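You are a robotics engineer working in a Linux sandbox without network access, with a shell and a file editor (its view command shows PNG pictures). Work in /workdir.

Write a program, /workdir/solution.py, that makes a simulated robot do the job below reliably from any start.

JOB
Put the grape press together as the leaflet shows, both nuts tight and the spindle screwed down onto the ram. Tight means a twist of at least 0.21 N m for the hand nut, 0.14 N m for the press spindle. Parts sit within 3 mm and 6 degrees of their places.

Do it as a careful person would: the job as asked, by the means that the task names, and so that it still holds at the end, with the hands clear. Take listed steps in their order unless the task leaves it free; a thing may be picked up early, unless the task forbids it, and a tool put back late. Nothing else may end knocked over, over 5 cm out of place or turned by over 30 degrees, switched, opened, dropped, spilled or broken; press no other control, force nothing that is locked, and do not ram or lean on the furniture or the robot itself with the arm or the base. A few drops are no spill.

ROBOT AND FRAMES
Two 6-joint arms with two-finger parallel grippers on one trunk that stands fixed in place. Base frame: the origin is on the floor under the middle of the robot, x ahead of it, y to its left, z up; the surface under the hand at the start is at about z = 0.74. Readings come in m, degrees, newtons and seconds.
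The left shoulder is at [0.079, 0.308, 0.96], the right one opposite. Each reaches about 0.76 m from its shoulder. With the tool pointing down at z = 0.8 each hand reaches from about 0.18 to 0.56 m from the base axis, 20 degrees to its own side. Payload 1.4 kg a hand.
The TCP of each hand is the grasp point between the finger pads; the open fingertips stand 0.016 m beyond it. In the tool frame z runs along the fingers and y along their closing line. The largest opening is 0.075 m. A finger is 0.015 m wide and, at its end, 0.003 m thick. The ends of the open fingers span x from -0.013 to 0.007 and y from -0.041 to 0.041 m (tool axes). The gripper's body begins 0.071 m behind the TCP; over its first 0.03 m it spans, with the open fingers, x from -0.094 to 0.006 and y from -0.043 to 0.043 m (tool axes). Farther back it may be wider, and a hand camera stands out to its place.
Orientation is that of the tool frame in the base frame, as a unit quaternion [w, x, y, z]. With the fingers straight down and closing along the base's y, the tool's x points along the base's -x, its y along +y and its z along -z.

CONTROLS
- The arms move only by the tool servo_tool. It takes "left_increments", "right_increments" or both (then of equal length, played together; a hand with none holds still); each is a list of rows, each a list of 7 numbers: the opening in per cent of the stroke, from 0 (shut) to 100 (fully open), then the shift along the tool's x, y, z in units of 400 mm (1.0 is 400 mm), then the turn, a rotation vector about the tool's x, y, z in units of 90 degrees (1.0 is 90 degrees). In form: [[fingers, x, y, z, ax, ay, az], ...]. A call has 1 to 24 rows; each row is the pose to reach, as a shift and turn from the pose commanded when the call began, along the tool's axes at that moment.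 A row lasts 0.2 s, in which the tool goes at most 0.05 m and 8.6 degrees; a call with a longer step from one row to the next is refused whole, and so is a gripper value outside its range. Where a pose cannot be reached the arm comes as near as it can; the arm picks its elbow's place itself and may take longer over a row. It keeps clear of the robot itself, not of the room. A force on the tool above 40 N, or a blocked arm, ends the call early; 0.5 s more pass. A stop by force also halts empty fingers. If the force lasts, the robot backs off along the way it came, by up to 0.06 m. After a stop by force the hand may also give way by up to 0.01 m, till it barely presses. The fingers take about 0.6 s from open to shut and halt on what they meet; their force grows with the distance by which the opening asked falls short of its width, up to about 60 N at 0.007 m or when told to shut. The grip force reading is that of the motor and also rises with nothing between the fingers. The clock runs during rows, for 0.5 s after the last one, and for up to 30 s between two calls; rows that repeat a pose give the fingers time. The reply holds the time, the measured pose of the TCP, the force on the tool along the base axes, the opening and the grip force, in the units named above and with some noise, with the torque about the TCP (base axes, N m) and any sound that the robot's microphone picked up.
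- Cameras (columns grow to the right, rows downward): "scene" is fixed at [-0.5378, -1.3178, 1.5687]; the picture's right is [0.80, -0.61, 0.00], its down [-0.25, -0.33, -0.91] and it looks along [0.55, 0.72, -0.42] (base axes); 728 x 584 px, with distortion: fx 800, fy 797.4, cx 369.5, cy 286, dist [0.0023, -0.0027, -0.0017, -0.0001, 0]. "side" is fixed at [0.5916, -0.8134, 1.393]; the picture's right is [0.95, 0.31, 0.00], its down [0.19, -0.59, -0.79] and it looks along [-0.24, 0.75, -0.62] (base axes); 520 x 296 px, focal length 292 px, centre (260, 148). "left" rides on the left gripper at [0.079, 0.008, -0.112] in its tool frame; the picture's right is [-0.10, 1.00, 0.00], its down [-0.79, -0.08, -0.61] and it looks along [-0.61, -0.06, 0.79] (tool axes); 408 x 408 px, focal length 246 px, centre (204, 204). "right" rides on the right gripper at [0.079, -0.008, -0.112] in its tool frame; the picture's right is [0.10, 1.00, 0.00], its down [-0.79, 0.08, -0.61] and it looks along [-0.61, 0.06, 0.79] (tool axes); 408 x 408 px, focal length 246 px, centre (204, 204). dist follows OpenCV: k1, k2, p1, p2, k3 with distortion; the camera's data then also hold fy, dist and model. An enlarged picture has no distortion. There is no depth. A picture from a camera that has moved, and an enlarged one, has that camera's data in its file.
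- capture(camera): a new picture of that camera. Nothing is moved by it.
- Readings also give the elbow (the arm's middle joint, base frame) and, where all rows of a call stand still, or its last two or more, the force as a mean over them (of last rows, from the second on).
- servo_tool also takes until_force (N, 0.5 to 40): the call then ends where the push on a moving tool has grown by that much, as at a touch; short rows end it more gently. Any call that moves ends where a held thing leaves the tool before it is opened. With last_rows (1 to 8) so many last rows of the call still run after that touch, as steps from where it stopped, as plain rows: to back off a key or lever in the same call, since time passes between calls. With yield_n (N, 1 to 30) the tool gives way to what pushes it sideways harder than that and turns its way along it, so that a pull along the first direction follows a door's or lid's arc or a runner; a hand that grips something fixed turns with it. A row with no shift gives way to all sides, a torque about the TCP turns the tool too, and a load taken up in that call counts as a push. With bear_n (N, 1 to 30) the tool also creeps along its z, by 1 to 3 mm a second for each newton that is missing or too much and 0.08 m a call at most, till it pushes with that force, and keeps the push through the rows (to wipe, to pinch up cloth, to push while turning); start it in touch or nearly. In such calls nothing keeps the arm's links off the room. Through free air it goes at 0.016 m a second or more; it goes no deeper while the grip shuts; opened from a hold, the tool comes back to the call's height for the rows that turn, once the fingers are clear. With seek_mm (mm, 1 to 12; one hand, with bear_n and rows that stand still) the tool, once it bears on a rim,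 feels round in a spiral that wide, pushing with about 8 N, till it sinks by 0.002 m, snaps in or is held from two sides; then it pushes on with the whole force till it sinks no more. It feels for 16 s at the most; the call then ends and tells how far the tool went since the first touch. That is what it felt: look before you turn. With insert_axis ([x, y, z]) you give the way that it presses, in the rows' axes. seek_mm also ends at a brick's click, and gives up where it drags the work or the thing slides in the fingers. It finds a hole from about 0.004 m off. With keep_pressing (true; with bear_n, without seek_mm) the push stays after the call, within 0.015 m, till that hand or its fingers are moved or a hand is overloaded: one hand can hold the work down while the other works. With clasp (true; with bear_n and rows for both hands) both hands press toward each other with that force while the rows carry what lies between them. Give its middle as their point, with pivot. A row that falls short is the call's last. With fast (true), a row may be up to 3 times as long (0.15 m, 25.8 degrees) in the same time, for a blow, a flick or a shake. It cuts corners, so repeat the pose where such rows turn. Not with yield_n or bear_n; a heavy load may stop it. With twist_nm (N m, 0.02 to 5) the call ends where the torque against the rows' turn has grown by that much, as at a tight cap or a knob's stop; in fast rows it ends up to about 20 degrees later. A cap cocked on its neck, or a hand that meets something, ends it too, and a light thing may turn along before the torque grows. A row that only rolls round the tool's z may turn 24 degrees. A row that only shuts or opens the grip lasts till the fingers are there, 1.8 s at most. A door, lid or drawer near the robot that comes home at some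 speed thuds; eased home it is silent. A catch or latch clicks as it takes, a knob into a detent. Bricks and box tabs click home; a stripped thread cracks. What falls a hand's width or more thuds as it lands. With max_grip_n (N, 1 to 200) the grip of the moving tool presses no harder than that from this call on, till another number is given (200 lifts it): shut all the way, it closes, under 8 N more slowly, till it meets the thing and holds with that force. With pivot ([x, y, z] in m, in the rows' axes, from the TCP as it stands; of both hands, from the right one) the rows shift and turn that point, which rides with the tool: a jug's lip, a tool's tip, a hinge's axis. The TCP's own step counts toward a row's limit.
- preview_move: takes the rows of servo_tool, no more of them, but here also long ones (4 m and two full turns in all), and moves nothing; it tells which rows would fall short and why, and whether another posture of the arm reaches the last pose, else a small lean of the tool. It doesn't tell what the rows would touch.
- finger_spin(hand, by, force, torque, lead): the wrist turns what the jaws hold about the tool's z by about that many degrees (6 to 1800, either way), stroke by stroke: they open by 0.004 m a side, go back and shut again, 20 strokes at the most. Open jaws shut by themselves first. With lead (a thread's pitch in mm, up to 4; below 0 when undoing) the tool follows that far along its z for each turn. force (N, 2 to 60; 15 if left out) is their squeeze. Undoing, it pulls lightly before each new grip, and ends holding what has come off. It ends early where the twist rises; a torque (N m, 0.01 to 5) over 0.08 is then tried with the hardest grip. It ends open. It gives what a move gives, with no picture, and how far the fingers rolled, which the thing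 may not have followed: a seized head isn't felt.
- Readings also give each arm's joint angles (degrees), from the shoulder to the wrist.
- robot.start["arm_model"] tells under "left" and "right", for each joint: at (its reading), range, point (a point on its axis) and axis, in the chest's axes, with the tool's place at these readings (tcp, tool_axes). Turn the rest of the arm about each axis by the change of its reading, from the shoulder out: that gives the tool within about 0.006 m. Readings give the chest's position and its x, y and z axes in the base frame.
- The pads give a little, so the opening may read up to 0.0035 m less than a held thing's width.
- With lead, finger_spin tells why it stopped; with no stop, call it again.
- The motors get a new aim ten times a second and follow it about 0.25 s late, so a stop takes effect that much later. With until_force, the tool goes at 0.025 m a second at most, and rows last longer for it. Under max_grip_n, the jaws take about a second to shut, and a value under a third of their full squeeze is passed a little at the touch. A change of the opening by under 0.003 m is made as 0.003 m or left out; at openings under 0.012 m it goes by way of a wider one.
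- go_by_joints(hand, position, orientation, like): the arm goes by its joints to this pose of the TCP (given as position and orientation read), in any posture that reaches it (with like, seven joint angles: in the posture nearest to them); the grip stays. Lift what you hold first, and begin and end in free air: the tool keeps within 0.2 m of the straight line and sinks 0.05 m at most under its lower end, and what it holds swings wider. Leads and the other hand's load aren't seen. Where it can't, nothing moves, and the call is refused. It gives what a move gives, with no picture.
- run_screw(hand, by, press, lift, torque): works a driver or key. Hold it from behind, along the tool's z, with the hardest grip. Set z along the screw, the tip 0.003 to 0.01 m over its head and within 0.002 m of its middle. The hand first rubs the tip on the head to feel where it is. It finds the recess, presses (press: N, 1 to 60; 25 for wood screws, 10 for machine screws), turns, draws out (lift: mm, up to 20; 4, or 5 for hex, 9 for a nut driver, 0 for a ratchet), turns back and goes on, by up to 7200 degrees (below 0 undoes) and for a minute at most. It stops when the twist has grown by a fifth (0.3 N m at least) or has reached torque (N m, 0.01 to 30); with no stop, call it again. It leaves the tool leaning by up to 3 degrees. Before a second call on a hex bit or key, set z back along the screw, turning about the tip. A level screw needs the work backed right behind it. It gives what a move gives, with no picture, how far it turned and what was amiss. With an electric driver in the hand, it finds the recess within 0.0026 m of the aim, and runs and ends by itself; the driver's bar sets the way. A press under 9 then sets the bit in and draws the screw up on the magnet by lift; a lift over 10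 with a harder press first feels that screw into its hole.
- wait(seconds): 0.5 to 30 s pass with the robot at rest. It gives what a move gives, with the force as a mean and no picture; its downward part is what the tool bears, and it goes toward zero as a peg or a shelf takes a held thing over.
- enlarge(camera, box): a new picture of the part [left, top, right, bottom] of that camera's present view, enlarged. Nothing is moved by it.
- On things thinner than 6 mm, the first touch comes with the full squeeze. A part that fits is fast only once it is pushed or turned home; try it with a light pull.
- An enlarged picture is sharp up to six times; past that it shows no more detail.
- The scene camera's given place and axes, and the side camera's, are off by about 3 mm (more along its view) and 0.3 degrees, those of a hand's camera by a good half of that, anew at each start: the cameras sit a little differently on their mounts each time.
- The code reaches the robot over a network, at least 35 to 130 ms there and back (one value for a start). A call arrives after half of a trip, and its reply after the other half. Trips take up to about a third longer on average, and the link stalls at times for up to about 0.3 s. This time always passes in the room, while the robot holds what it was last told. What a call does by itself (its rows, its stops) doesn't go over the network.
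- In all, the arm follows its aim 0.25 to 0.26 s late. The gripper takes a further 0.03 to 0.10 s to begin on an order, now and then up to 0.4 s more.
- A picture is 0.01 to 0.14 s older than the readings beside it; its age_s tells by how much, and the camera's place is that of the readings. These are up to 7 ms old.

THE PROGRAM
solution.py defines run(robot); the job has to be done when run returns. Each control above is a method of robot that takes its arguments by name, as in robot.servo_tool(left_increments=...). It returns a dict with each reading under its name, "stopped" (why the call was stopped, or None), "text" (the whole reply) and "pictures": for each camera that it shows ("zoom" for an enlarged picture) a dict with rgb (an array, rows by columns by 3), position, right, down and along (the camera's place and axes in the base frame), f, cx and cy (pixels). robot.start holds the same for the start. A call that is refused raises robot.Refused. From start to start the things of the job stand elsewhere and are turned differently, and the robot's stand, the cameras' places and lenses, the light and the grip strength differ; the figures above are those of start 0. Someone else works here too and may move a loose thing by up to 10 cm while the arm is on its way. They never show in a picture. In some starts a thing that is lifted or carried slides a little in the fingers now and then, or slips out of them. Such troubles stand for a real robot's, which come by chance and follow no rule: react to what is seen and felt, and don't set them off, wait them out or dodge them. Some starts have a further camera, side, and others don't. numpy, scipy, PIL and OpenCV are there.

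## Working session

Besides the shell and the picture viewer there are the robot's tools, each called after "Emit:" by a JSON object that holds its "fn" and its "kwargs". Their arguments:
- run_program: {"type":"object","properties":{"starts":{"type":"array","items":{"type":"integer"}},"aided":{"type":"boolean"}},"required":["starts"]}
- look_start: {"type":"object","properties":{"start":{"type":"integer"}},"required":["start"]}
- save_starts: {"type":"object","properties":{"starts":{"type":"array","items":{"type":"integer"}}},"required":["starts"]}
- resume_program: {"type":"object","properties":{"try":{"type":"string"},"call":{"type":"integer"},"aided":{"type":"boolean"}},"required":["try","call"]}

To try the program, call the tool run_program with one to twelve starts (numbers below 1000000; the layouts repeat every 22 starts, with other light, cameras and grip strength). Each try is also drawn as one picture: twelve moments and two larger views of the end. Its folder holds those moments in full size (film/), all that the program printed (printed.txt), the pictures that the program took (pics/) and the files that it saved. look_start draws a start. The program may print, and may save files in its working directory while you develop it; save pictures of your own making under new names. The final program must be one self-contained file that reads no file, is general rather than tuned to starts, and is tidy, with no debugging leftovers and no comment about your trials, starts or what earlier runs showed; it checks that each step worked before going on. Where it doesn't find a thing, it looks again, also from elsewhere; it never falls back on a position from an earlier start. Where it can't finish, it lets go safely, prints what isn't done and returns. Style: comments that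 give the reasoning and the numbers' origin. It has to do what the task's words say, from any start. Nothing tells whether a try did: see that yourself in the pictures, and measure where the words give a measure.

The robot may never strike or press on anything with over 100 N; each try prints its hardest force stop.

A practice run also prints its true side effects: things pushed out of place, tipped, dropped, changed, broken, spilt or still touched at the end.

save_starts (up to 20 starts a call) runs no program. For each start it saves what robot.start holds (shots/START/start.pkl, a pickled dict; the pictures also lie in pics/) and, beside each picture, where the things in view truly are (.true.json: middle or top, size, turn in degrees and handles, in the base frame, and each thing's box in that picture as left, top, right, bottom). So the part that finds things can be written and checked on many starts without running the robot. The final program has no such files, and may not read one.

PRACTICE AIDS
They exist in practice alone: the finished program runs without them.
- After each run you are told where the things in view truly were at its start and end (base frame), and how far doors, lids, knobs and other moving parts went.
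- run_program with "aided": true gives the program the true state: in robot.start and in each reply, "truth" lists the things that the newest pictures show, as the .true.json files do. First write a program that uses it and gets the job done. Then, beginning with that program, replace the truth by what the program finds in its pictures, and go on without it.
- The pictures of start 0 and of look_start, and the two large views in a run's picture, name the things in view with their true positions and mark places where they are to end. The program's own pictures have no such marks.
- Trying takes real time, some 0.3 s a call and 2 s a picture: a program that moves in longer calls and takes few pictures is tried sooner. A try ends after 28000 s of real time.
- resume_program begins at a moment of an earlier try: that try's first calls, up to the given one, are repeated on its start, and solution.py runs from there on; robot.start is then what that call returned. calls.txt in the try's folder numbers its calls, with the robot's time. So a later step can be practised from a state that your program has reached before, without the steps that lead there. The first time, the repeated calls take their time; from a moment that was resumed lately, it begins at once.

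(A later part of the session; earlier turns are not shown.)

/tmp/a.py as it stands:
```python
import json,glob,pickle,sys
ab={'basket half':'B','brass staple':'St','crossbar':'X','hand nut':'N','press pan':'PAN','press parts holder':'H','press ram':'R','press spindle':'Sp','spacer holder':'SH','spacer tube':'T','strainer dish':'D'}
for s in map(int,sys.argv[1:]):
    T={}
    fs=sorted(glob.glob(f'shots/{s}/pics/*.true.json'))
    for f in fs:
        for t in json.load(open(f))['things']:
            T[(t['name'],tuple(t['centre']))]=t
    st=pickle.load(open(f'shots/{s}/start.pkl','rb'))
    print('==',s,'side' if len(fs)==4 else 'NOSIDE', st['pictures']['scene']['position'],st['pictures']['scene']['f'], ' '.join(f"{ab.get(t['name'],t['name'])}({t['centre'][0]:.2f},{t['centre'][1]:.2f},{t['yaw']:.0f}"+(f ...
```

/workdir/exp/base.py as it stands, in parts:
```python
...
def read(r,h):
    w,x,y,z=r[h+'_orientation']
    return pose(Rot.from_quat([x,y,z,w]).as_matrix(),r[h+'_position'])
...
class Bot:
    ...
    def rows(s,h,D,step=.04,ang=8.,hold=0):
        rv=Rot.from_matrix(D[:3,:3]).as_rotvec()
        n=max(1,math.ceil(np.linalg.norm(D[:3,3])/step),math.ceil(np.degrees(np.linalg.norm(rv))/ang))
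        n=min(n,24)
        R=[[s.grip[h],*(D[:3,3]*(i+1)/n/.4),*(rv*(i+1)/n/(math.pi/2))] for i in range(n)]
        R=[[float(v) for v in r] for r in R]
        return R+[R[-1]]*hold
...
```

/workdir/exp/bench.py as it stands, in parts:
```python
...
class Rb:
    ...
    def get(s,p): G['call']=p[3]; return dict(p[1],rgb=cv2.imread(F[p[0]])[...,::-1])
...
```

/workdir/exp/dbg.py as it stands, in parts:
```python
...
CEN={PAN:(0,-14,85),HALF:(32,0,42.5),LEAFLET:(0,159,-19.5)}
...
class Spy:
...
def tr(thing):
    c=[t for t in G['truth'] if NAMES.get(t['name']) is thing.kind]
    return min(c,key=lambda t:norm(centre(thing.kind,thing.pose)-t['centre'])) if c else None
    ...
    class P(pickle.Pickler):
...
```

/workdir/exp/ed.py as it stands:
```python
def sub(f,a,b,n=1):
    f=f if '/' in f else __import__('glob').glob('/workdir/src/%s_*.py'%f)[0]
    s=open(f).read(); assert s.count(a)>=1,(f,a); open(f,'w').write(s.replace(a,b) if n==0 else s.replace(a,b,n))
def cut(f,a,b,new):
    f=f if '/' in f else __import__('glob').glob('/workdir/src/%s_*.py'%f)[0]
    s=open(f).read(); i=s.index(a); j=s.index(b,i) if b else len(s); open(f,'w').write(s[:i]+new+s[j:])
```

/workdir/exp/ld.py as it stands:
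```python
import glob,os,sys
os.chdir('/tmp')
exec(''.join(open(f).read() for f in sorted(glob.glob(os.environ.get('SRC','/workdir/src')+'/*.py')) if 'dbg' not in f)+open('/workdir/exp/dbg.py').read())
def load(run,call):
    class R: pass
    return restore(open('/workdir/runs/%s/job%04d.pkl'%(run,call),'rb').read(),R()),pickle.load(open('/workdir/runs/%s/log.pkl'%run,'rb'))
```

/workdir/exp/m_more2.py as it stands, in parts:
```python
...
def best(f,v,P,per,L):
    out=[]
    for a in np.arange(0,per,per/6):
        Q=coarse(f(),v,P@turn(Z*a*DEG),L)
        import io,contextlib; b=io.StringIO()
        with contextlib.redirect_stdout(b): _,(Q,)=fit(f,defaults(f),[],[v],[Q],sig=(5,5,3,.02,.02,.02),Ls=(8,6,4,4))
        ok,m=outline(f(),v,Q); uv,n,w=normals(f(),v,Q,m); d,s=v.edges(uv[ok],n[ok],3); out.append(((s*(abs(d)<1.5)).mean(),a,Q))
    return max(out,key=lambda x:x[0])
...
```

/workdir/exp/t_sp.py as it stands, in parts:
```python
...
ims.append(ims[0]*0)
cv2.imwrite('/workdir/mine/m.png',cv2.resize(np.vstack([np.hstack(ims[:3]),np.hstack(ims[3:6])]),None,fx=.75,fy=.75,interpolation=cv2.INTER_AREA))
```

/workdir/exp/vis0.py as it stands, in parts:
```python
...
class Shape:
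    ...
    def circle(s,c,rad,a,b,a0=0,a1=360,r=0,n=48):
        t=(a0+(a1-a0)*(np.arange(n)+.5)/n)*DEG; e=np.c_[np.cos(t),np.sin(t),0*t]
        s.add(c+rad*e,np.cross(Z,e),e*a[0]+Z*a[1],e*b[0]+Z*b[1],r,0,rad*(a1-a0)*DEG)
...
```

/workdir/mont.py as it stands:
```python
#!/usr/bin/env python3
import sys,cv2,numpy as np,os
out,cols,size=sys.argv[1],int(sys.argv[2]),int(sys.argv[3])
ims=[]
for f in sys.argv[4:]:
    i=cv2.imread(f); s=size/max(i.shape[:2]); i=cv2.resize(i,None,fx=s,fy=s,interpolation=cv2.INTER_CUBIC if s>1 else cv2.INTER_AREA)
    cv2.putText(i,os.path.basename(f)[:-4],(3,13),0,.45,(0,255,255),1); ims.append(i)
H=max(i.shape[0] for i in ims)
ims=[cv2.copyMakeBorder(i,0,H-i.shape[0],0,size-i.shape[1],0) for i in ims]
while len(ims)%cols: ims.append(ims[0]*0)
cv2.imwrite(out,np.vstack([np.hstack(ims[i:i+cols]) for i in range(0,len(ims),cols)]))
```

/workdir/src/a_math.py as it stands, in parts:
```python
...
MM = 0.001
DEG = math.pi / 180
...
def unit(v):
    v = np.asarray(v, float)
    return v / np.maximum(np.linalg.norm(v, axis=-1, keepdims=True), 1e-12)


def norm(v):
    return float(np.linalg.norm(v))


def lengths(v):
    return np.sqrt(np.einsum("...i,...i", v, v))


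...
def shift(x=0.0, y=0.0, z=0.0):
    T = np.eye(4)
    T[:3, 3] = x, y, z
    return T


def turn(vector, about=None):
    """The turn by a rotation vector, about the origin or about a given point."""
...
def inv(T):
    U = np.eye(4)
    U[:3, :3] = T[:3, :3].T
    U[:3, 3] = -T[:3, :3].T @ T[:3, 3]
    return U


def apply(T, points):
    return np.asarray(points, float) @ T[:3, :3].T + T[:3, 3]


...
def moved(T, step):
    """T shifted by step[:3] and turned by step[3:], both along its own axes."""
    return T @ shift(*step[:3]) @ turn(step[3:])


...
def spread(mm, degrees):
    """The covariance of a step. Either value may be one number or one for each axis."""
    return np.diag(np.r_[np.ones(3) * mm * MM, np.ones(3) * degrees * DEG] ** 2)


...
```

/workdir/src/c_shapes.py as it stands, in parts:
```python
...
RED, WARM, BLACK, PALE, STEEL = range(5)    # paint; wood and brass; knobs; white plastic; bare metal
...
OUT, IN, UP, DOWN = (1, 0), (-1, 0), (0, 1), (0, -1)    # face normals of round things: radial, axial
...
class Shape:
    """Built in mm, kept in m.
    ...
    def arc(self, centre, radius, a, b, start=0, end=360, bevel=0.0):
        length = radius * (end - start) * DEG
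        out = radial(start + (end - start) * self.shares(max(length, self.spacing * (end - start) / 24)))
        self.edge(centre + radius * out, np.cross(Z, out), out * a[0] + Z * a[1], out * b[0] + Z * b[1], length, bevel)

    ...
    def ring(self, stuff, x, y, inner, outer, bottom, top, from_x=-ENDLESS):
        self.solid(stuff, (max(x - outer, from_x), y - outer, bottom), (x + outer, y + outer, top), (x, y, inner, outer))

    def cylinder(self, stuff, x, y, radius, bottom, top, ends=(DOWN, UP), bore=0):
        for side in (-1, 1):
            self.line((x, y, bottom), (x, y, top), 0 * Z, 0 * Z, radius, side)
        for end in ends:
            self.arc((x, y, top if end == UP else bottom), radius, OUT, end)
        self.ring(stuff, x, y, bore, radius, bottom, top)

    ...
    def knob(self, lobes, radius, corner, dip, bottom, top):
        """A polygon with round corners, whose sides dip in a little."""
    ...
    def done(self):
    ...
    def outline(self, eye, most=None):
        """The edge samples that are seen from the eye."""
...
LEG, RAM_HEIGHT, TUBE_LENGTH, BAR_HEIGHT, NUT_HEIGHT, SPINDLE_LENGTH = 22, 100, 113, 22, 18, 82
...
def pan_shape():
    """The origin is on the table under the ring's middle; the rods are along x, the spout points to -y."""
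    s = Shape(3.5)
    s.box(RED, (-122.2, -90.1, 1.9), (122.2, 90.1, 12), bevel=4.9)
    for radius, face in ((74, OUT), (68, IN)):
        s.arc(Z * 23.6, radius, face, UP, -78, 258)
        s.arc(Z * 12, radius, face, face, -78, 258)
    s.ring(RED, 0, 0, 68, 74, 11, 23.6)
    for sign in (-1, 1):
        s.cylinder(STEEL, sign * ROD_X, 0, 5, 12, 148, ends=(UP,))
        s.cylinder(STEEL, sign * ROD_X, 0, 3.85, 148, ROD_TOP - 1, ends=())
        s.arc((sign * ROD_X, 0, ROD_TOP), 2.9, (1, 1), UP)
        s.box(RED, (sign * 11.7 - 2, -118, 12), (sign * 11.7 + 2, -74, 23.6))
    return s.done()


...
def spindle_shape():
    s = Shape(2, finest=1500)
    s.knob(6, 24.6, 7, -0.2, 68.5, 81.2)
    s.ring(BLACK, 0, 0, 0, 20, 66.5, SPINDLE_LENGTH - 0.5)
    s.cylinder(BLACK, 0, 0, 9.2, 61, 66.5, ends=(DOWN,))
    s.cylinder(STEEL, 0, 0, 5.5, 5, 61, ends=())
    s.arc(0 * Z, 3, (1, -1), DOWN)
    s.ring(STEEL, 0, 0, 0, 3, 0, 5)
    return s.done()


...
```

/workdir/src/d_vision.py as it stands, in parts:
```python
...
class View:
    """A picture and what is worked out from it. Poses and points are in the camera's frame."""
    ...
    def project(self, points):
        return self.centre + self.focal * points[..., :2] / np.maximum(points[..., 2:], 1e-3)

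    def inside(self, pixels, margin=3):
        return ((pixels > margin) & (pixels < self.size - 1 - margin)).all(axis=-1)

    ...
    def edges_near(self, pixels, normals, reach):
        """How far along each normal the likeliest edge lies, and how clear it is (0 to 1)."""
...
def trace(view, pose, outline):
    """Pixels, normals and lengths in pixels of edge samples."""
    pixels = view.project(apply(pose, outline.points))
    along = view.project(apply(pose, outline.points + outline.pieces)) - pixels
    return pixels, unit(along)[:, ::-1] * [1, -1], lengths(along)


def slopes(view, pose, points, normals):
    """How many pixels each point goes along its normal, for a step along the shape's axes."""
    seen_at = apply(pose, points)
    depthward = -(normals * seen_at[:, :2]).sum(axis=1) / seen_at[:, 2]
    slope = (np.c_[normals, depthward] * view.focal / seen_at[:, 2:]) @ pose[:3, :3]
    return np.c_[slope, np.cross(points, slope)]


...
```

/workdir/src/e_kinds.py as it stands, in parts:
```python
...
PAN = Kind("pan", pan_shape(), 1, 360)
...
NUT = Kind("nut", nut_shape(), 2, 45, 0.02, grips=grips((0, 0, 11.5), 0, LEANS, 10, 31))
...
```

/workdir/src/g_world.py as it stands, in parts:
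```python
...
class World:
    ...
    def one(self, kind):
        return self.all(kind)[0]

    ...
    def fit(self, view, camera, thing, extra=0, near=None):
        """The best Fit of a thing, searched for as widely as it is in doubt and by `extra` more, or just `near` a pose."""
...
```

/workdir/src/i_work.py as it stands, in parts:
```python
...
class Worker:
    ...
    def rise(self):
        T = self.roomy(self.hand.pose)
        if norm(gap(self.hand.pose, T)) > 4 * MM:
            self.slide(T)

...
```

```bash
cd /workdir && cat > exp/fitsp.py <<'P'
exec(open('/workdir/exp/ld.py').read())
K=[k for f in glob.glob('/tmp/keep_SPINDLE_*') for k in pickle.load(open(f,'rb')) if k[2]/k[4][2,3]>2400]
names='R corner dip bottom top hubr hubz shank tipr conez'.split()
p=np.array([25,7,-.2,68.5,81.2,9.2,61,5.5,3.6,4.])
def build(p):
    R,corner,dip,bottom,top,hubr,hubz,shank,tipr,conez=p
    s=Shape(2,finest=4000)
    s.knob(6,R,corner,dip,bottom,top)
    s.ring(BLACK,0,0,0,20,66.5,81.5)
    s.cylinder(BLACK,0,0,hubr,hubz,hubz+5,ends=(DOWN,))
    s.cylinder(STEEL,0,0,shank,conez,hubz,ends=())
    s.arc(0*Z,tipr,(1,-.6),DOWN)
    s.ring(STEEL,0,0,0,tipr,0,conez)
    s.done(); return s
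free=[1,2,3,4,5,6,7,8] if len(sys.argv)<2 else [0,1,2,3,5,6,7,8]
if len(sys.argv)>1: p[4]=float(sys.argv[1])
p[3:7:3]-=2
V=[View(k[1],k[2],k[3]) for k in K]; P=[k[4]@shift(0,0,2*MM) for k in K]
for it in range(14):
    s=build(p); ss=[build(p+1e-3*np.eye(10)[j]) for j in free]; rows=[]; rhs=[]; n=len(free)
    ims=[]
    for i,(k,v) in enumerate(zip(K,V)):
        eye=inv(P[i])[:3,3]; o=s.outline(eye,most=9999); px,nr,dr=trace(v,P[i],o); ok=v.inside(px)
        pts=apply(P[i],o.lifted); ce,ra=k[5:7]; al=np.clip(pts@ce.T/(pts**2).sum(1)[:,None],0,1); ok&=~(lengths(ce-al[...,None]*pts[:,None])<ra).any(1)
        J=np.zeros((len(px),n+6*len(K)))
        for j,t in enumerate(ss):
            o2=t.outline(eye,most=9999)
            if len(o2.points)==len(o.points): J[:,j]=((v.project(apply(P[i],o2.points))-px)*nr).sum(1)/1e-3
        J[:,n+6*i:n+6*i+6]=slopes(v,P[i],o.points,nr)*[MM,MM,MM,DEG,DEG,DEG]
        reach=max(2.5,9-it); off=np.zeros(len(px)); cl=off.copy(); off[ok],cl[ok]=v.edges_near(px[ok],nr[ok],reach)
        w=np.sqrt(cl/(1+(off/(.4*reach))**2)); rows.append(J*w[:,None]); rhs.append(off*w)
        im=cv2.resize(np.clip((k[1]/255.)**.6*255,0,255).astype('u1')[...,::-1],None,fx=1.5,fy=1.5)
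        for u,o_,c in zip(((px+.5)*1.5-.5)[ok],off[ok],cl[ok]): cv2.circle(im,tuple((u*16).round().astype(int)),16,(0,255,0) if c>.25 and abs(o_)<1.3 else (255,128,0) if c>.25 else (0,0,255),-1,cv2.LINE_AA,4)
        ims.append(im)
    A=np.vstack(rows); b=np.concatenate(rhs); x=np.linalg.solve(A.T@A+np.eye(A.shape[1])*3,A.T@b)
    p[free]+=x[:n]
    for i in range(len(K)): P[i]=moved(P[i],x[n+6*i:n+6*i+6]*[MM,MM,MM,DEG,DEG,DEG])
print({a:round(b,2) for a,b in zip(names,p.tolist())},np.sqrt((b**2).mean()))
for k,T in zip(K,P): print(k[0],'tip was',k[4][:3,3]/MM,'now',T[:3,3]/MM,'knob',apply(k[4],Z*.0745)/MM,apply(T,Z*.0745)/MM)
cv2.imwrite('/workdir/mine/m.png',np.vstack([np.hstack(ims[:3]),np.hstack(ims[-3:])]))
P
python3 exp/fitsp.py
```

```text
{'R': 25.0, 'corner': 12.58, 'dip': 0.09, 'bottom': 66.24, 'top': 78.17, 'hubr': 9.56, 'hubz': 58.46, 'shank': 5.58, 'tipr': 3.79, 'conez': 4.0} 0.5226283811204093
15 tip was [-458.7  168.1  595.8] now [-454.6  168.5  591.1] knob [-479.8  235.7  618.9] [-476.4  235.9  614.1]
731 tip was [  8.4 -94.7 135.7] now [  8.2 -92.  133.2] knob [  1.7 -29.2 170.7] [  1.6 -26.4 168. ]
734 tip was [  7.8 -95.1 134.6] now [  7.7 -92.7 132.5] knob [  0.9 -29.8 169.8] [  1.2 -27.1 167.1]
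739 tip was [  7.1 -74.4 107.9] now [  6.9 -72.9 109.3] knob [  0.3  -9.6 143.9] [  0.2  -7.  143.4]
743 tip was [  7.2 -74.4 107.3] now [  6.9 -72.9 109.3] knob [  0.3  -9.5 143.2] [  0.2  -6.9 143.3]
746 tip was [  7.2 -74.4 107.2] now [  6.8 -72.9 109.3] knob [  0.4  -9.4 143. ] [  0.2  -7.  143.4]
753 tip was [  7.2 -74.4 106.8] now [  7.  -72.9 109.5] knob [  0.4  -9.4 142.5] [  0.2  -6.9 143.4]
12 tip was [-167.9   27.3  514.1] now [-167.9   26.6  513.6] knob [-159.1  -13.   452.1] [-159.5  -14.6  452.1]
```

View /workdir/mine/m.png

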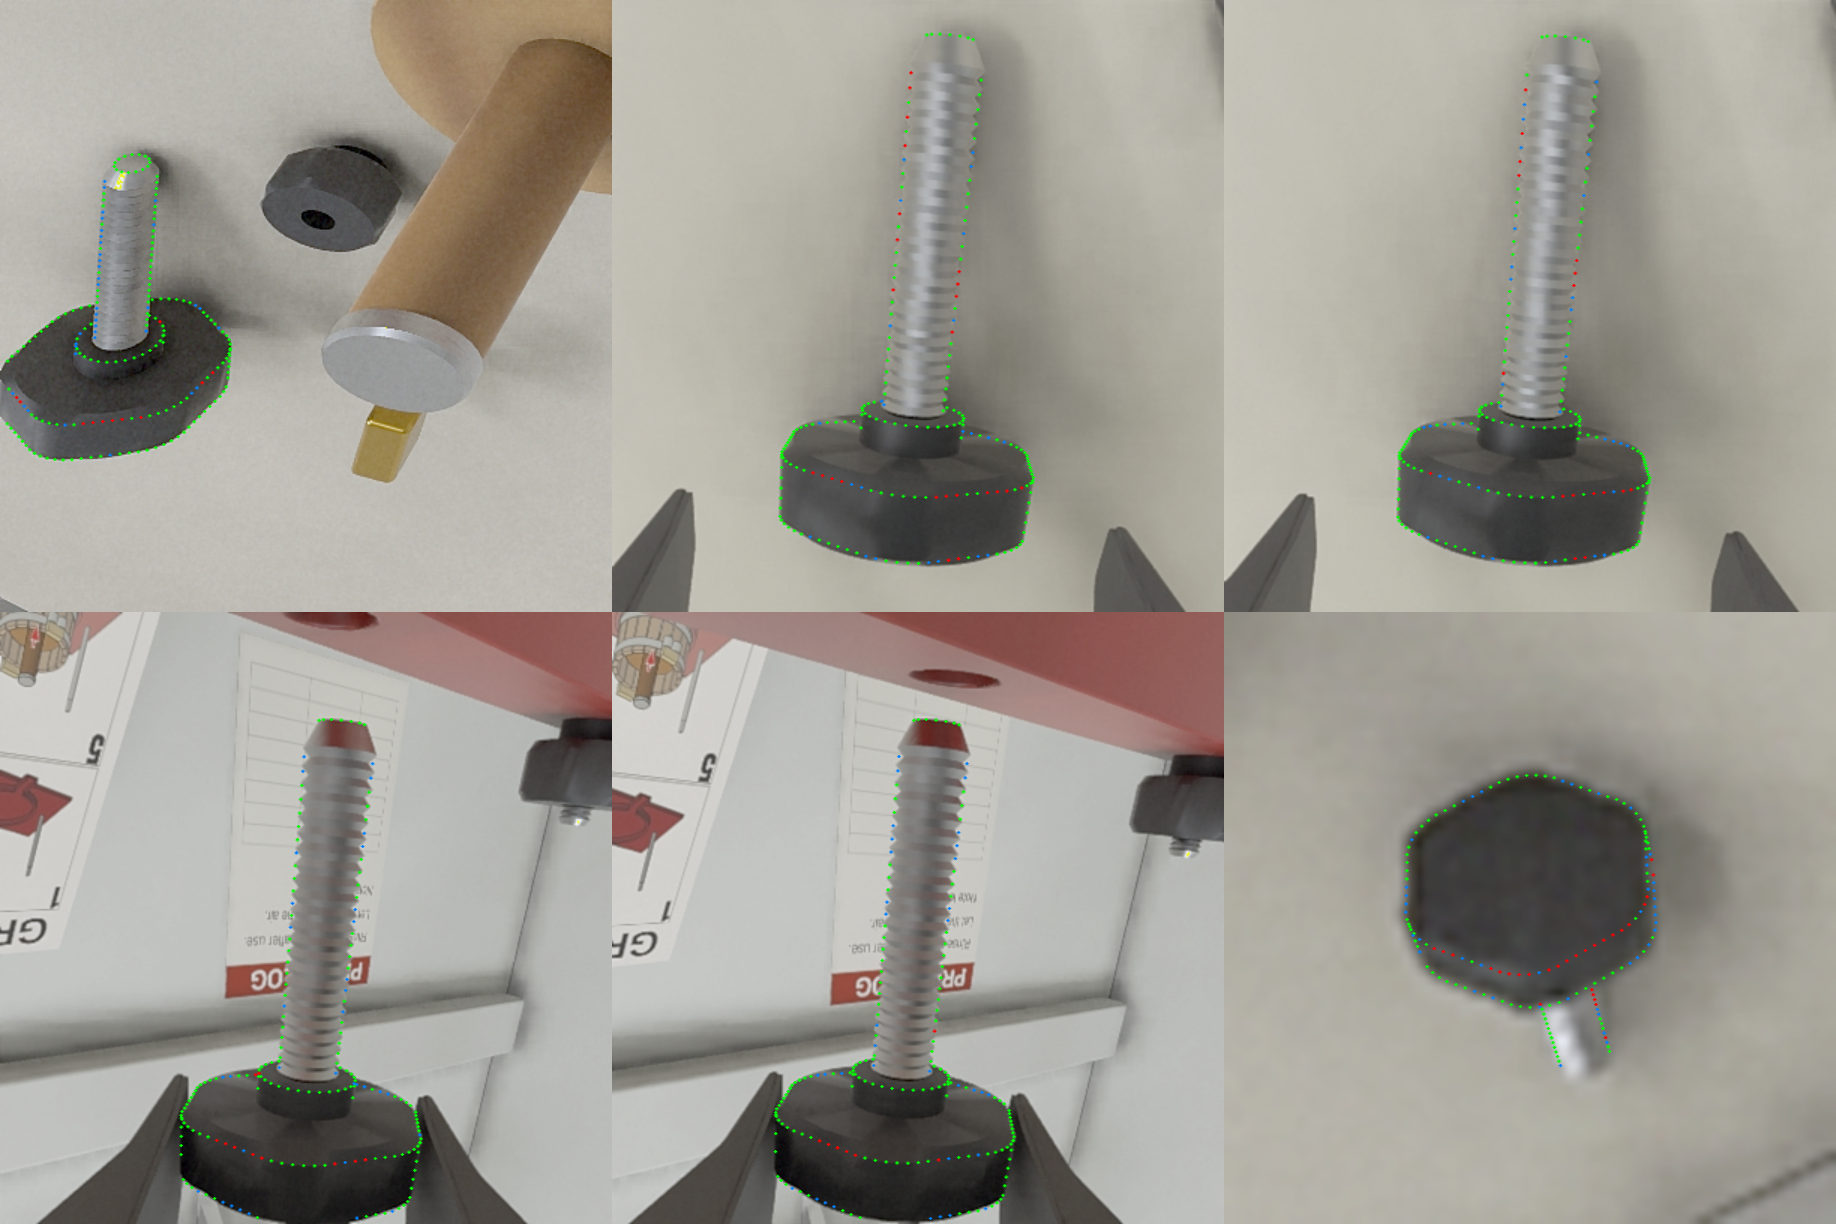

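```bash
cd /workdir && python3 - <<'P'
exec(open('exp/ed.py').read())
cut('c','    s.knob(6, 24.6','    return s.done()','''    s.knob(6, 25.25, 12.7, 0.1, 66.9, 79)
    s.ring(BLACK, 0, 0, 0, 20, 65.5, SPINDLE_LENGTH - 1)
    s.cylinder(BLACK, 0, 0, 9.65, 59, 65, ends=(DOWN,))
    s.cylinder(STEEL, 0, 0, 5.65, 4, 59, ends=())
    s.arc(0 * Z, 3.8, (1, -0.6), DOWN)
    s.ring(STEEL, 0, 0, 0, 3.8, 0, 4)
''')
P
cat > exp/x_t.py <<'P'
_tk=World.take
def tk(s,fit,frame,camera):
    _tk(s,fit,frame,camera)
    if isinstance(frame,Thing) and frame.kind is NUT and fit.scale>900:
        t=tr(frame); pan=s.one(PAN); tp=tr(pan)
        if not t or not tp or t['centre'][2]<.85: return
        rel=turn(-Z*tp['yaw']*DEG)[:3,:3]@np.subtract(t['centre'],tp['centre'])+np.array(CEN[PAN])*MM
        if not frame.held: rel[:2]=np.sign(rel[0])*.1,0
        exp_=apply(inv(camera.pose)@pan.pose,rel)
        free=moved(fit.pose,np.linalg.solve(fit.weight+np.linalg.inv(spread(30,1)),fit.pull)); m=apply(free,Z*.009)
        print(G['call'],frame.held,'scale %.0f'%fit.scale,'dist %.0f'%(norm(exp_)/MM),'free/true %.3f'%(norm(m)/norm(exp_)),'across %.1f'%(norm(np.cross(unit(m),exp_))/MM),'%.2f'%fit.support)
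World.take=tk
P
export OMP_NUM_THREADS=1 OPENBLAS_NUM_THREADS=1; SNAP=726 python3 exp/bench.py 023_start0 726 840 exp/x_t.py | head -5; grep study /tmp/b_023_start0/say.txt | cut -c1-200 | awk 'NR<7||NR>20'; SNAP=567 python3 exp/bench.py 022_start0 567 760 exp/x_t.py
```

```text
742 False scale 1526 dist 218 free/true 1.018 across 0.7 0.90
743 False scale 2755 dist 218 free/true 1.017 across 0.8 0.90
745 False scale 1434 dist 214 free/true 1.027 across 1.0 0.89
746 False scale 2668 dist 214 free/true 1.004 across 0.6 0.87
752 False scale 1409 dist 214 free/true 1.027 across 0.5 0.90
[731]   study spin ok 1.00/0.91/0.99 d1.8, z:spin ok 1.00/0.74/0.99 d0.6 tilt73
[734]   study spin ok 1.00/0.91/0.99 d1.1, z:spin ok 1.00/0.83/0.99 d0.4 tilt73
[739]   study spin ok 0.97/0.96/0.99 d0.7, z:spin ok 0.97/0.96/0.99 d0.0 tilt73
[743]   study spin ok 0.97/0.95/0.99 d0.0, z:spin ok 0.95/0.97/0.99 d0.0 miss(-0.7 3.3 50.6|0.1 -0.8 0.0) err[-1.4  0.9 -1. ] t2
[746]   study cros ok 0.30/1.00/0.95 d1.7, spin ok 0.96/0.96/0.99 d0.1, z:cros ok 0.22/0.99/0.91 d0.2, z:spin ok 0.89/0.95/0.99 d0.0 miss(1.9 3.6 29.8|-0.2 -0.3 0.0) err[-1.2  1.   0.3] t1
[753]   study cros ok 0.44/1.00/0.89 d0.8, spin ok 0.96/0.96/0.99 d0.1, z:cros ok 0.32/1.00/0.88 d0.6, z:spin ok 0.90/0.94/0.99 d0.0 miss(2.0 -1.8 22.8|-0.2 -0.2 0.0) err[-1.2  1.4  0.3] t1
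584 True scale 1648 dist 147 free/true 1.015 across 0.3 0.94
585 True scale 4026 dist 147 free/true 1.014 across 0.4 0.92
587 True scale 1650 dist 148 free/true 1.019 across 0.5 0.94
588 True scale 4053 dist 148 free/true 1.012 across 0.6 0.91
592 True scale 1650 dist 148 free/true 1.007 across 0.4 0.93
593 True scale 4056 dist 148 free/true 1.010 across 0.4 0.93
608 False scale 1413 dist 177 free/true 1.016 across 0.5 0.94
609 False scale 4024 dist 177 free/true 1.006 across 0.4 0.87
612 False scale 1417 dist 177 free/true 1.009 across 0.6 0.95
613 False scale 4025 dist 177 free/true 1.002 across 0.5 0.87
617 False scale 1395 dist 180 free/true 1.011 across 0.5 0.95
618 False scale 4011 dist 180 free/true 1.001 across 0.4 0.88
635 False scale 1672 dist 149 free/true 1.004 across 0.5 0.95
636 False scale 4177 dist 149 free/true 0.997 across 0.5 0.86
652 False scale 1678 dist 149 free/true 1.002 across 0.6 0.92
653 False scale 4256 dist 150 free/true 0.988 across 0.5 0.79
669 False scale 1726 dist 149 free/true 0.987 across 1.0 0.76
686 False scale 1739 dist 149 free/true 0.979 across 0.9 0.67
703 False scale 1777 dist 149 free/true 0.938 across 0.6 0.77
710 False scale 1773 dist 150 free/true 0.936 across 1.1 0.76
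717 False scale 1777 dist 151 free/true 0.929 across 1.1 0.71
T724 the nut isn't seen where it should be
13 s
```

```bash
cd /workdir && sed -n 1,22p src/d_vision.py; sed -n '/    def project/,/^def trace/p' src/d_vision.py | head -75
```

```text
# ---------------------------------------------------------------------------
# Pictures: scoring and fitting a shape's pose against one picture
# ---------------------------------------------------------------------------
SLANTS = 8              # edge directions told apart when scanning
WIDEST_SCAN = 24        # pixels to either side; farther searches use a reduced picture
EDGE_ERROR = 0.25 * MM  # how true the shapes' edges are


def camera_pose(picture):
    u, _, v = np.linalg.svd(np.array([picture[axis] for axis in ("right", "down", "along")]).T)
    T = shift(*picture["position"])
    T[:3, :3] = u @ v
    return T


class View:
    """A picture and what is worked out from it. Poses and points are in the camera's frame."""

    def __init__(self, rgb, focal, centre):
        self.rgb, self.focal, self.centre = np.asarray(rgb, np.float32), focal, np.asarray(centre, float)
    def project(self, points):
        return self.centre + self.focal * points[..., :2] / np.maximum(points[..., 2:], 1e-3)

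    def inside(self, pixels, margin=3):
        return ((pixels > margin) & (pixels < self.size - 1 - margin)).all(axis=-1)

    @cached_property
    def halved(self):
        view = View(cv2.pyrDown(self.rgb), self.focal / 2, self.centre / 2)
        view.blind, view.stuffs = cv2.pyrDown(self.blind), [cv2.pyrDown(stuff) for stuff in self.stuffs]
        return view

    def reduced(self, scale):
        """The picture halved until a pixel is about `scale` of the present ones."""
        return self.halved.reduced(scale / 2) if scale > 1.5 and self.size.min() > 60 else self

    @cached_property
    def gradients(self):
        return cv2.Sobel(self.tones, -1, 1, 0) / 8, cv2.Sobel(self.tones, -1, 0, 1) / 8

    @cached_property
    def grain(self):
        """The gradient that blank surfaces show."""
        return float(np.percentile(np.hypot(*map(lengths, self.gradients)), 35))

    @cached_property
    def stuffs(self):
        """For each stuff, a map of how much the pixels look like it."""
        hue, saturation, value = cv2.split(cv2.cvtColor(cv2.GaussianBlur(self.rgb, (0, 0), 0.6) / 255, cv2.COLOR_RGB2HSV))
        hue = (hue + 60) % 360 - 60
        # With the white balanced, the table's saturation is under 0.2 and that of wood over 0.45.
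        # Red lies round a hue of 0 degrees, wood and brass at 20 to 50.
        coloured = ramp(saturation, 0.26, 0.38) * ramp(value, 0.06, 0.12)
        red = coloured * ramp(hue, 19, 12) * ramp(hue, -40, -25)
        warm = coloured * ramp(hue, 10, 17) * ramp(hue, 70, 58)
        grey = 1 - np.maximum(red, warm)
        black = ramp(value / np.percentile(value, 92), 0.5, 0.33) * grey
        return [stuff.astype(np.float32) for stuff in (red, warm, black, grey - black, grey)]

    @cached_property
    def layers(self):
        """One map of edges for each slant, then one for each stuff."""
        gx, gy = self.gradients
        slopes = [lengths(gx * math.cos(a) + gy * math.sin(a)) for a in np.arange(SLANTS) * math.pi / SLANTS]
        layers = []
        for k, slope in enumerate(slopes):
            edges = ramp(slope - 1.3 * slopes[k - SLANTS // 2], self.grain, self.grain + 0.03) * (1 - self.blind)
            # Where edges lie all about, as on print, a match says little.
            layers.append(cv2.GaussianBlur(edges, (0, 0), 0.9) - cv2.blur(edges, (15, 15)))
        return np.array(layers + [stuff * (1 - self.blind) for stuff in self.stuffs], np.float32)

    @cached_property
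    def padded(self):
        return np.pad(self.layers, ((0, 0), (2 * WIDEST_SCAN,) * 2, (2 * WIDEST_SCAN,) * 2))

    def windows(self, layers, pixels, weights, reach):
        """The weighted sum of the layers' surroundings at the pixels."""
        corner = np.round(pixels).astype(int) + 2 * WIDEST_SCAN - reach
        side = 2 * reach + 1
        near = ((corner >= 0) & (corner + side <= self.size + 4 * WIDEST_SCAN)).all(axis=1)
        stack = sliding_window_view(self.padded, (side, side), axis=(1, 2))
        return np.tensordot(weights[near].astype(np.float32), stack[layers[near], corner[near, 1], corner[near, 0]], 1)

    def dots(self, radius):
        """The pixels of spots of about that radius which are darker than all round them."""
        grey = cv2.GaussianBlur(self.tones.mean(axis=2), (0, 0), 0.4 * radius)
        n = math.ceil(2 * radius)
        around = cv2.erode(grey, cv2.circle(np.zeros((2 * n + 1,) * 2, np.uint8), (n, n), n, 1))
        y, x = np.array(np.nonzero(((around > grey + 0.03 + self.grain) & (grey == cv2.erode(grey, None)))[1:-1, 1:-1])) + 1
        before, after = np.c_[grey[y, x - 1], grey[y - 1, x]], np.c_[grey[y, x + 1], grey[y + 1, x]]
        return np.c_[x, y] + (before - after) / (2 * (before + after) - 4 * grey[y, x, None] + 1e-9)

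    def edges_near(self, pixels, normals, reach):
        """How far along each normal the likeliest edge lies, and how clear it is (0 to 1)."""
        offsets = np.arange(-math.ceil(reach) - 1, math.ceil(reach) + 1.1, 0.5)
```

```bash
cd /workdir && sed -n '/    def edges_near/,/^def trace/p' src/d_vision.py
```

```text
    def edges_near(self, pixels, normals, reach):
        """How far along each normal the likeliest edge lies, and how clear it is (0 to 1)."""
        offsets = np.arange(-math.ceil(reach) - 1, math.ceil(reach) + 1.1, 0.5)
        lines = pixels[:, None] + normals[:, None] * offsets[:, None]
        along = normals[:, None, ::-1] * [1.5, -1.5]
        tones = sum(cv2.remap(self.tones, (lines + k * along).astype(np.float32), None, cv2.INTER_LINEAR,
                              borderMode=cv2.BORDER_REPLICATE) for k in (-1, 0, 1)) / 3
        slope, offsets = lengths(tones[:, 2:] - tones[:, :-2]), offsets[2:-2]
        before, here, after = slope[:, :-2], slope[:, 1:-1], slope[:, 2:]
        merit = np.minimum(here, 0.12) * (here > before) * (here >= after) * np.exp(-0.5 * (offsets / (0.6 * reach)) ** 2)
        best = np.arange(len(pixels)), merit.argmax(axis=1)
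        peak = 0.25 * (before - after)[best] / np.minimum((before + after - 2 * here)[best], -1e-6)
        floor = 0.006 + 1.5 * self.grain
        return offsets[best[1]] + np.clip(peak, -0.5, 0.5), ramp(here[best], floor, floor + 0.05) * (merit[best] > 0)


def trace(view, pose, outline):
```

```bash
cd /workdir && python3 - <<'P'
exec(open('exp/ed.py').read())
sub('d','''        floor = 0.006 + 1.5 * self.grain
        return offsets[best[1]] + np.clip(peak, -0.5, 0.5), ramp''','''        # In logarithms, a blurred edge seems to lie toward its dark side, by a share of its rise.
        dark_side = DARKWARD * (tones[:, 4:] - tones[:, :-4]).mean(axis=2)[best]
        floor = 0.006 + 1.5 * self.grain
        return offsets[best[1]] + np.clip(peak, -0.5, 0.5) + dark_side, ramp''')
sub('d','EDGE_ERROR = ','DARKWARD = float(__import__("os").environ.get("DW",0.3))\nEDGE_ERROR = ')
P
export OMP_NUM_THREADS=1 OPENBLAS_NUM_THREADS=1; for dw in 0.25 0.4; do DW=$dw SNAP=726 python3 exp/bench.py 023_start0 726 840 exp/x_t.py | head -5; grep study /tmp/b_023_start0/say.txt | cut -c1-200 | tail -1; DW=$dw SNAP=567 python3 exp/bench.py 022_start0 567 640 exp/x_t.py | awk '{printf "%s:%s ",$4,$8}'; done; cat exp/errs.py
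```

```text
742 False scale 1526 dist 218 free/true 1.014 across 0.7 0.90
743 False scale 2756 dist 218 free/true 1.017 across 0.9 0.91
745 False scale 1435 dist 214 free/true 1.019 across 1.0 0.90
746 False scale 2670 dist 213 free/true 1.003 across 0.6 0.88
752 False scale 1411 dist 214 free/true 1.021 across 0.5 0.91
[834]   study cros ok 0.43/1.00/0.91 d0.1, spin ok 0.96/0.96/0.99 d0.0, z:cros ok 0.31/0.98/0.89 d0.0, z:spin ok 0.92/0.94/0.99 d0.0 miss(2.9 -0.9 23.2|-0.2 0.1 0.0) err[-1.8  2.1  0.7] t1
1651:1.008 4037:1.012 1654:1.013 4064:1.008 1655:0.999 4069:1.007 1416:1.011 4037:1.003 1418:1.005 4025:1.002 1395:1.007 4011:1.000 1672:1.000 4178:0.996 : 742 False scale 1525 dist 218 free/true 1.011 across 0.7 0.90
743 False scale 2757 dist 218 free/true 1.016 across 0.9 0.91
745 False scale 1435 dist 213 free/true 1.016 across 1.0 0.90
746 False scale 2671 dist 213 free/true 1.002 across 0.6 0.88
752 False scale 1411 dist 214 free/true 1.016 across 0.5 0.91
[834]   study cros ok 0.43/1.00/0.91 d0.1, spin ok 0.96/0.96/0.99 d0.0, z:cros ok 0.31/0.98/0.89 d0.0, z:spin ok 0.92/0.94/0.99 d0.0 miss(3.0 -0.9 23.1|-0.2 0.1 0.0) err[-1.8  2.1  0.6] t1
1654:1.003 4046:1.012 1657:1.007 4074:1.006 1659:0.995 4080:1.004 1420:1.008 4047:1.002 1415:1.001 4018:1.000 1394:1.003 4009:1.000 1672:0.997 4178:0.995 : import sys,re,numpy as np,collections
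for f in sys.argv[1:]:
    E=collections.defaultdict(list); kind=None
    for l in open(f):
        m=re.search(r'study (.*) miss.* err\[(.*?)\]',l)
        if m:
            names=[n for n in re.findall(r'(\w+) (?:ok|no|GONE)',m[1])]; k=[n for n in names if n!='pan' and n!='cros']
            E[k[0] if k else names[0] if names else '?'].append([float(x) for x in m[2].split()])
    print(f.split('/')[-2],' '.join('%s n%d m%s rms%.1f max%.1f;'%(k,len(e),np.round(np.mean(e,0),1),np.sqrt((np.array(e)[:,:2]**2).sum(1).mean()),np.hypot(*np.array(e)[:,:2].T).max()) for k,e in E.items()))
```

```bash
cd /workdir && export OMP_NUM_THREADS=1 OPENBLAS_NUM_THREADS=1; for dw in 0 0.35; do (DW=$dw python3 exp/bench.py 020_start0 >/dev/null & DW=$dw python3 exp/bench.py 020_start8 > /dev/null; wait); DW=$dw SNAP=473 python3 exp/bench.py 021_start0 473 615 >/dev/null; python3 exp/errs.py /tmp/b_020_start0/say.txt /tmp/b_020_start8/say.txt /tmp/b_021_start0/say.txt; done
```

```text
b_020_start0 dish n6 m[-0.4 -0.  -1.6] rms0.7 max1.2; half n14 m[ 0.2 -0.2 -0.6] rms1.0 max2.0; stap n8 m[ 0.2  1.8 -1.1] rms3.2 max5.0; ram n12 m[-0.1  0.  -0.4] rms0.5 max1.0; tube n4 m[-0.5  0.9 -0.4] rms1.0 max1.3;
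b_020_start8 dish n5 m[-0.7 -0.2 -0.2] rms0.8 max1.2;
b_021_start0 tube n4 m[ 0.2 -0.3 -0.6] rms0.5 max0.8; pan n4 m[0.  0.1 0.1] rms0.5 max0.7; nut n4 m[ 0.5  2.1 -0.4] rms2.2 max2.3;
b_020_start0 dish n6 m[-0.4  0.  -1.6] rms0.6 max0.9; half n14 m[ 0.2 -0.1 -0.6] rms0.9 max1.6; stap n8 m[ 0.1  0.7 -0.9] rms1.8 max2.8; ram n12 m[-0.3  0.1 -0.6] rms0.7 max1.3; tube n8 m[-0.3  0.3 -0.5] rms0.7 max1.1;
b_020_start8 dish n5 m[-0.6 -0.1 -0.4] rms0.8 max1.1;
b_021_start0 tube n4 m[ 0.3 -0.2 -0.6] rms0.6 max0.8; pan n4 m[ 0.3  0.1 -0.1] rms0.7 max1.2; nut n4 m[ 0.2  1.4 -0.4] rms1.5 max1.7;
```

```bash
cd /workdir && python3 - <<'P'
exec(open('exp/ed.py').read())
sub('d','DARKWARD = float(__import__("os").environ.get("DW",0.3))\n','DARKWARD = 0.35         # pixels for each unit of log contrast; with it, whole and enlarged pictures agree\n')
P
cat exp/t_plan.py; python3 /tmp/a.py 2 3 5 6 | cut -c1-900
```

```text
exec(open('/workdir/exp/t_det.py').read().split('class Fake')[0])
def truth(s):
    T={}
    for k in (s,s+22):
        for f in glob.glob(f'/workdir/shots/{k}/pics/*.true.json'):
            for x in json.load(open(f))['things']:
                if not any(t['name']==x['name'] and norm(np.subtract(t['centre'],x['centre']))<.02 for t in T.values()): T[len(T)]=x
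    return list(T.values())
def pose_of(t):
    kind=NAMES[t['name']]; c=np.array(CEN[kind])*MM if kind in CEN else kind.shape.middle
    rest=min(kind.rests,key=lambda r:abs(math.acos(np.clip(r[2,2],-1,1))/DEG-t['tilt']))
    P=turn(Z*t['yaw']*DEG)@rest
    d=np.array(t['centre'])-apply(P,c); d[2]=TABLE
    return shift(*d)@P
class R: pass
def world_of(s):
    r=R(); r.start=pickle.load(open(f'/workdir/shots/{s}/start.pkl','rb')); w=World(r)
    park=np.array([50,-14.46,107.1,77.36,0,0])*DEG
    for h in w.hands: h.arm.q=park*[h.arm.sign,1,1,1,1,1]
    T=sorted(truth(s),key=lambda t:KINDS.index(NAMES[t['name']]))
    for t in T:
        kind=NAMES[t['name']]; th=next(x for x in w.all(kind) if not x.known); P=pose_of(t); so=None
        if 45<t['tilt']<120:
            V=[(View.of(p),camera_pose(p)) for k in (s,s+22) for c,p in pickle.load(open(f'/workdir/shots/{k}/start.pkl','rb'))['pictures'].items() if c in('side','scene')]
            def sc(Q): return sum((lambda e,c:(e+c).max())(*scan(v,kind.shape,inv(C)@Q,3)) for v,C in V)
            P=max((pose_of(dict(t,yaw=y)) for y in range(0,360,6)),key=sc)
        if kind is TUBE:
            P[2,3]=TABLE+.016
            if w.one(TUBE_STAND).known: so=min(w.racks[:2],key=lambda r:norm(r.pose[:3,3]-P[:3,3]))
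        w.suppose(th,P,so); th.found=True
    if not w.one(LEAFLET).known:
        p=w.one(PAN).pose[:3,3]; H=w.one(HOLDER)
    return w
if __name__=='__main__':
  for s in map(int,sys.argv[1:]):
    w=world_of(s); pl=Planner(w); out=[]; t0=time.time(); pan=w.one(PAN)
    for step in leaflet_steps(w):
        for goal in step:
            goal=getattr(goal,"start",goal)
            th=next(t for t in w.all(goal.kind) if t.root is not pan); o=''
            if not th.known: out.append('?'); continue
            try:
                for leg in range(4):
                    hand,g,place,c=pl.route(th,goal); lean=math.atan2(-(inv(placed(0,0,0,0))@g.pose)[:3,0]@Z,-g.pose[2,2])/DEG
                    o+='%s%d%s'%(hand.arm.side[0],round(lean),'/%.1f'%c if not leg else '')+(' ' if place is goal else 'r>' if place.owner else '>')
                    w.suppose(th,place.pose,place if place.owner else None)
                    if place is goal: break
            except Trouble as e: o+='FAIL '; w.suppose(th,goal.pose,goal)
            out.append(goal.kind.name.split()[-1][:3].upper()+':'+o)
    print(s,'%.0fs'%(time.time()-t0),''.join(out),flush=True)
== 2 side [ 0.697  -0.7469  1.0906] 738.3 B(0.61,0.45,-78) B(0.66,0.58,94) St(0.60,-0.23,170,t90) St(0.70,-0.06,-62) X(0.33,0.00,-100) N(0.37,-0.21,53) N(0.67,-0.04,150) PAN(0.55,0.17,174) H(0.58,-0.09,-82) R(0.44,-0.02,-171) Sp(0.45,-0.24,-140,t73,z0.757) SH(0.40,0.57,-111) T(0.37,0.58,-111) T(0.44,0.56,-111) D(0.40,0.40,86)
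== 3 side [ 0.6275 -1.6317  1.18  ] 800.0 B(0.63,0.35,114) B(0.64,0.53,-143) St(0.58,-0.33,93) St(0.63,0.23,-98) X(0.33,0.10,74) N(0.31,-0.10,-55) N(0.36,-0.17,170) PAN(0.50,0.13,-90) R(0.49,-0.07,-92) Sp(0.55,-0.20,35,t180,z0.781) SH(0.38,0.48,-113) T(0.34,0.50,-113) T(0.41,0.47,-113) D(0.39,0.33,-80)
== 5 side [ 0.0286 -1.1469  1.2836] 800.0 B(0.62,0.57,-96) B(0.74,0.27,-1) St(0.40,-0.30,42) St(0.57,-0.30,-80) X(0.37,-0.05,89) N(0.53,-0.20,28) N(0.67,-0.30,-72) PAN(0.57,0.15,-91) H(0.65,-0.12,-90) R(0.49,-0.09,-48) Sp(0.52,-0.40,33,t73,z0.757) SH(0.41,0.56,-89) T(0.37,0.56,-89) T(0.44,0.56,-89) D(0.50,0.40,-25)
== 6 side [ 0.7694 -0.7703  1.2241] 642.6 B(0.55,0.46,85) B(0.57,0.62,127) St(0.37,-0.26,-19) St(0.50,-0.24,-116) X(0.27,-0.09,-86) N(0.43,-0.15,-55) N(0.49,0.02,30) PAN(0.48,0.23,-86) R(0.38,-0.02,81) Sp(0.57,-0.21,-126,z0.781) SH(0.32,0.57,-88) T(0.29,0.56,-88) T(0.36,0.57,-88) D(0.31,0.45,169)
```

```bash
cd /workdir && export OMP_NUM_THREADS=1 OPENBLAS_NUM_THREADS=1; (python3 exp/t_plan.py 0 1 2 3 4 5 6 7 8 9 > /tmp/p1 2>&1 & python3 exp/t_plan.py 10 11 12 13 14 15 16 17 18 19 > /tmp/p2 2>&1; wait); cat /tmp/p1 /tmp/p2; sed -n '/^def staple_shape/,/^def /p' src/c_shapes.py; python3 mont.py mine/m.png 2 728 shots/2/pics/*scene.png shots/5/pics/*scene.png
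```

```text
0 5s DIS:l0/3.0 HAL:l30/5.8>l30 HAL:l20/3.9 STA:r20/2.6 STA:r40/2.8 RAM:r30/0.7 TUB:l30/0.8 TUB:l40/2.8 CRO:l30/0.9 NUT:r50/2.5 NUT:r20/0.6 SPI:r70/3.1 
1 5s DIS:l0/2.8 HAL:l20/4.3 HAL:l20/2.0 STA:r40/2.7 STA:l10/1.5 RAM:l0/0.1 TUB:l30/0.8 TUB:l30/0.8 CRO:r0/3.1>l20 NUT:r40/3.8>l0 NUT:l40/1.6 SPI:r50/2.6 
2 6s DIS:l0/2.8 HAL:l30/5.1>l20 HAL:l40/4.3 STA:FAIL STA:r60/3.3 RAM:l30/0.6 TUB:l50/3.0 TUB:l30/0.8 CRO:l30/0.7 NUT:r50/7.1>l50 NUT:l40/0.8 SPI:r60/3.1 
3 14s DIS:l0/3.5 HAL:l30/6.1>l30 HAL:l40/8.5>l20 STA:l30/2.9 STA:r20/12.4>l40 RAM:l40/0.8 TUB:l30/0.8 TUB:l40/2.8 CRO:l30/1.3 NUT:l30/0.8 NUT:l30/0.8 SPI:r120/9.7>l50 
4 5s DIS:l0/2.8 HAL:l20/5.4>l20 HAL:l30/2.6 STA:l0/1.3 STA:l20/2.6 RAM:r10/0.2 TUB:l30/0.8 TUB:l30/0.8 CRO:r10/0.3 NUT:r30/1.3 NUT:r0/0.0 SPI:r-20/4.6 
5 17s DIS:l0/3.8 HAL:l56/9.9 HAL:l40/8.5>l30 STA:l60/2.9 STA:r20/12.6>l40 RAM:l40/0.9 TUB:l40/1.0 TUB:l50/4.3 CRO:FAIL NUT:l50/1.9 NUT:r50/1.3 SPI:r-20/5.3>l40 
6 10s DIS:l0/3.1 HAL:l30/6.5>l20 HAL:l30/2.5 STA:l60/3.6 STA:r20/12.0>l20 RAM:l10/0.2 TUB:l30/0.8 TUB:l30/0.8 CRO:l20/0.7 NUT:l40/0.9 NUT:l20/0.6 SPI:r70/3.2 
7 6s DIS:l0/2.8 HAL:l30/2.9 HAL:l20/1.7 STA:r30/9.0r>r0 STA:r40/2.3 RAM:r20/0.4 TUB:l30/0.8 TUB:l30/0.8 CRO:r20/0.6 NUT:r0/0.1 NUT:r30/1.0 SPI:r90/4.6 
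8 6s DIS:l0/3.0 HAL:l20/2.2 HAL:l10/2.3 STA:l40/3.4 STA:r10/9.7r>l40 RAM:l10/0.2 TUB:l30/0.8 TUB:l30/0.8 CRO:l20/0.7 NUT:l0/0.3 NUT:r40/0.9 SPI:l-20/2.0 
9 25s DIS:l0/2.8 HAL:l30/2.5 HAL:l30/5.4>l20 STA:r30/11.8r>l40 STA:l10/1.6 RAM:l30/0.6 TUB:l30/0.8 TUB:l40/2.8 CRO:l10/0.2 NUT:l50/1.0 NUT:l30/0.8 SPI:l105/9.9>l50 
10 23s DIS:l0/2.8 HAL:l20/1.8 HAL:l30/2.6 STA:r30/2.8 STA:r30/3.7 RAM:r20/0.6 TUB:l30/2.3 TUB:l30/0.8 CRO:l25/4.5 NUT:r40/0.9 NUT:r-10/2.3 SPI:r110/7.3>l30 
11 8s DIS:l0/2.8 HAL:l20/5.4>l20 HAL:l20/1.8 STA:r10/1.8 STA:r20/10.3r>r40 RAM:r30/0.6 TUB:l30/0.8 TUB:l30/1.2 CRO:l20/1.2 NUT:l40/1.0 NUT:r20/0.6 SPI:r40/1.0 
12 18s DIS:l0/2.8 HAL:l30/2.4 HAL:l20/2.2 STA:l40/2.2 STA:l30/2.2 RAM:r40/0.8 TUB:l30/0.8 TUB:l30/0.8 CRO:l16/8.2 NUT:l-30/3.1 NUT:l30/0.7 SPI:r40/3.8 
13 5s DIS:l0/2.8 HAL:l20/2.6 HAL:l20/5.5>r30 STA:l10/2.4 STA:r40/2.3 RAM:r20/0.5 TUB:l40/2.6 TUB:l30/0.8 CRO:r20/0.7 NUT:l30/1.1 NUT:r10/0.2 SPI:r-30/5.0 
14 6s DIS:l0/2.9 HAL:l40/8.5>r30 HAL:l40/3.6 STA:r0/1.3 STA:r10/1.7 RAM:r10/0.2 TUB:l30/0.8 TUB:l50/4.4 CRO:r10/0.2 NUT:r40/1.2 NUT:r40/1.6 SPI:r-20/5.6 
15 3s DIS:l0/2.8 HAL:l10/1.8 HAL:l30/2.6 STA:l0/1.2 STA:l20/2.1 RAM:l0/0.0 TUB:l30/1.9 TUB:l30/2.7 CRO:l0/0.0 NUT:l30/0.9 NUT:l0/0.4 SPI:l50/2.5 
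16 19s DIS:l0/2.8 HAL:l30/2.5 HAL:l20/1.8 STA:r20/2.0 STA:r0/9.8r>r40 RAM:l40/0.8 TUB:l30/0.8 TUB:l50/4.7 CRO:l20/5.6 NUT:r30/1.0 NUT:r50/3.0 SPI:r40/1.0 
17 7s DIS:l0/2.8 HAL:l20/4.8>l20 HAL:l20/1.8 STA:l40/2.5 STA:l0/1.4 RAM:l20/0.5 TUB:l30/0.8 TUB:l20/0.8 CRO:r40/2.5 NUT:r0/2.5>l0 NUT:r50/1.6 SPI:r40/1.1 
18 4s DIS:l0/2.8 HAL:l10/2.3 HAL:l30/2.5 STA:r40/2.6 STA:r-10/2.1 RAM:r20/0.5 TUB:l30/0.9 TUB:l30/0.8 CRO:r30/1.6 NUT:l50/1.5 NUT:r10/0.2 SPI:r30/0.9 
19 25s DIS:l0/3.0 HAL:l20/5.5>l30 HAL:l40/8.5>r30 STA:r20/2.6 STA:r40/2.5 RAM:r30/0.6 TUB:l30/0.8 TUB:l0/4.3>r30 CRO:r30/1.1 NUT:r40/1.7 NUT:r20/0.6 SPI:r47/10.4 
def staple_shape():
    s = Shape(1.5)
    s.box(WARM, (-15.9, -5.9, LEG), (15.9, 5.9, 37.9), bevel=2.2)
    for x in (-EYE_X, EYE_X):
        s.cylinder(STEEL, x, 0, 2.65, 3, LEG, ends=())
        s.ring(STEEL, x, 0, 0, 1.5, 0, 3)
    return s.done()


def ram_shape():
```

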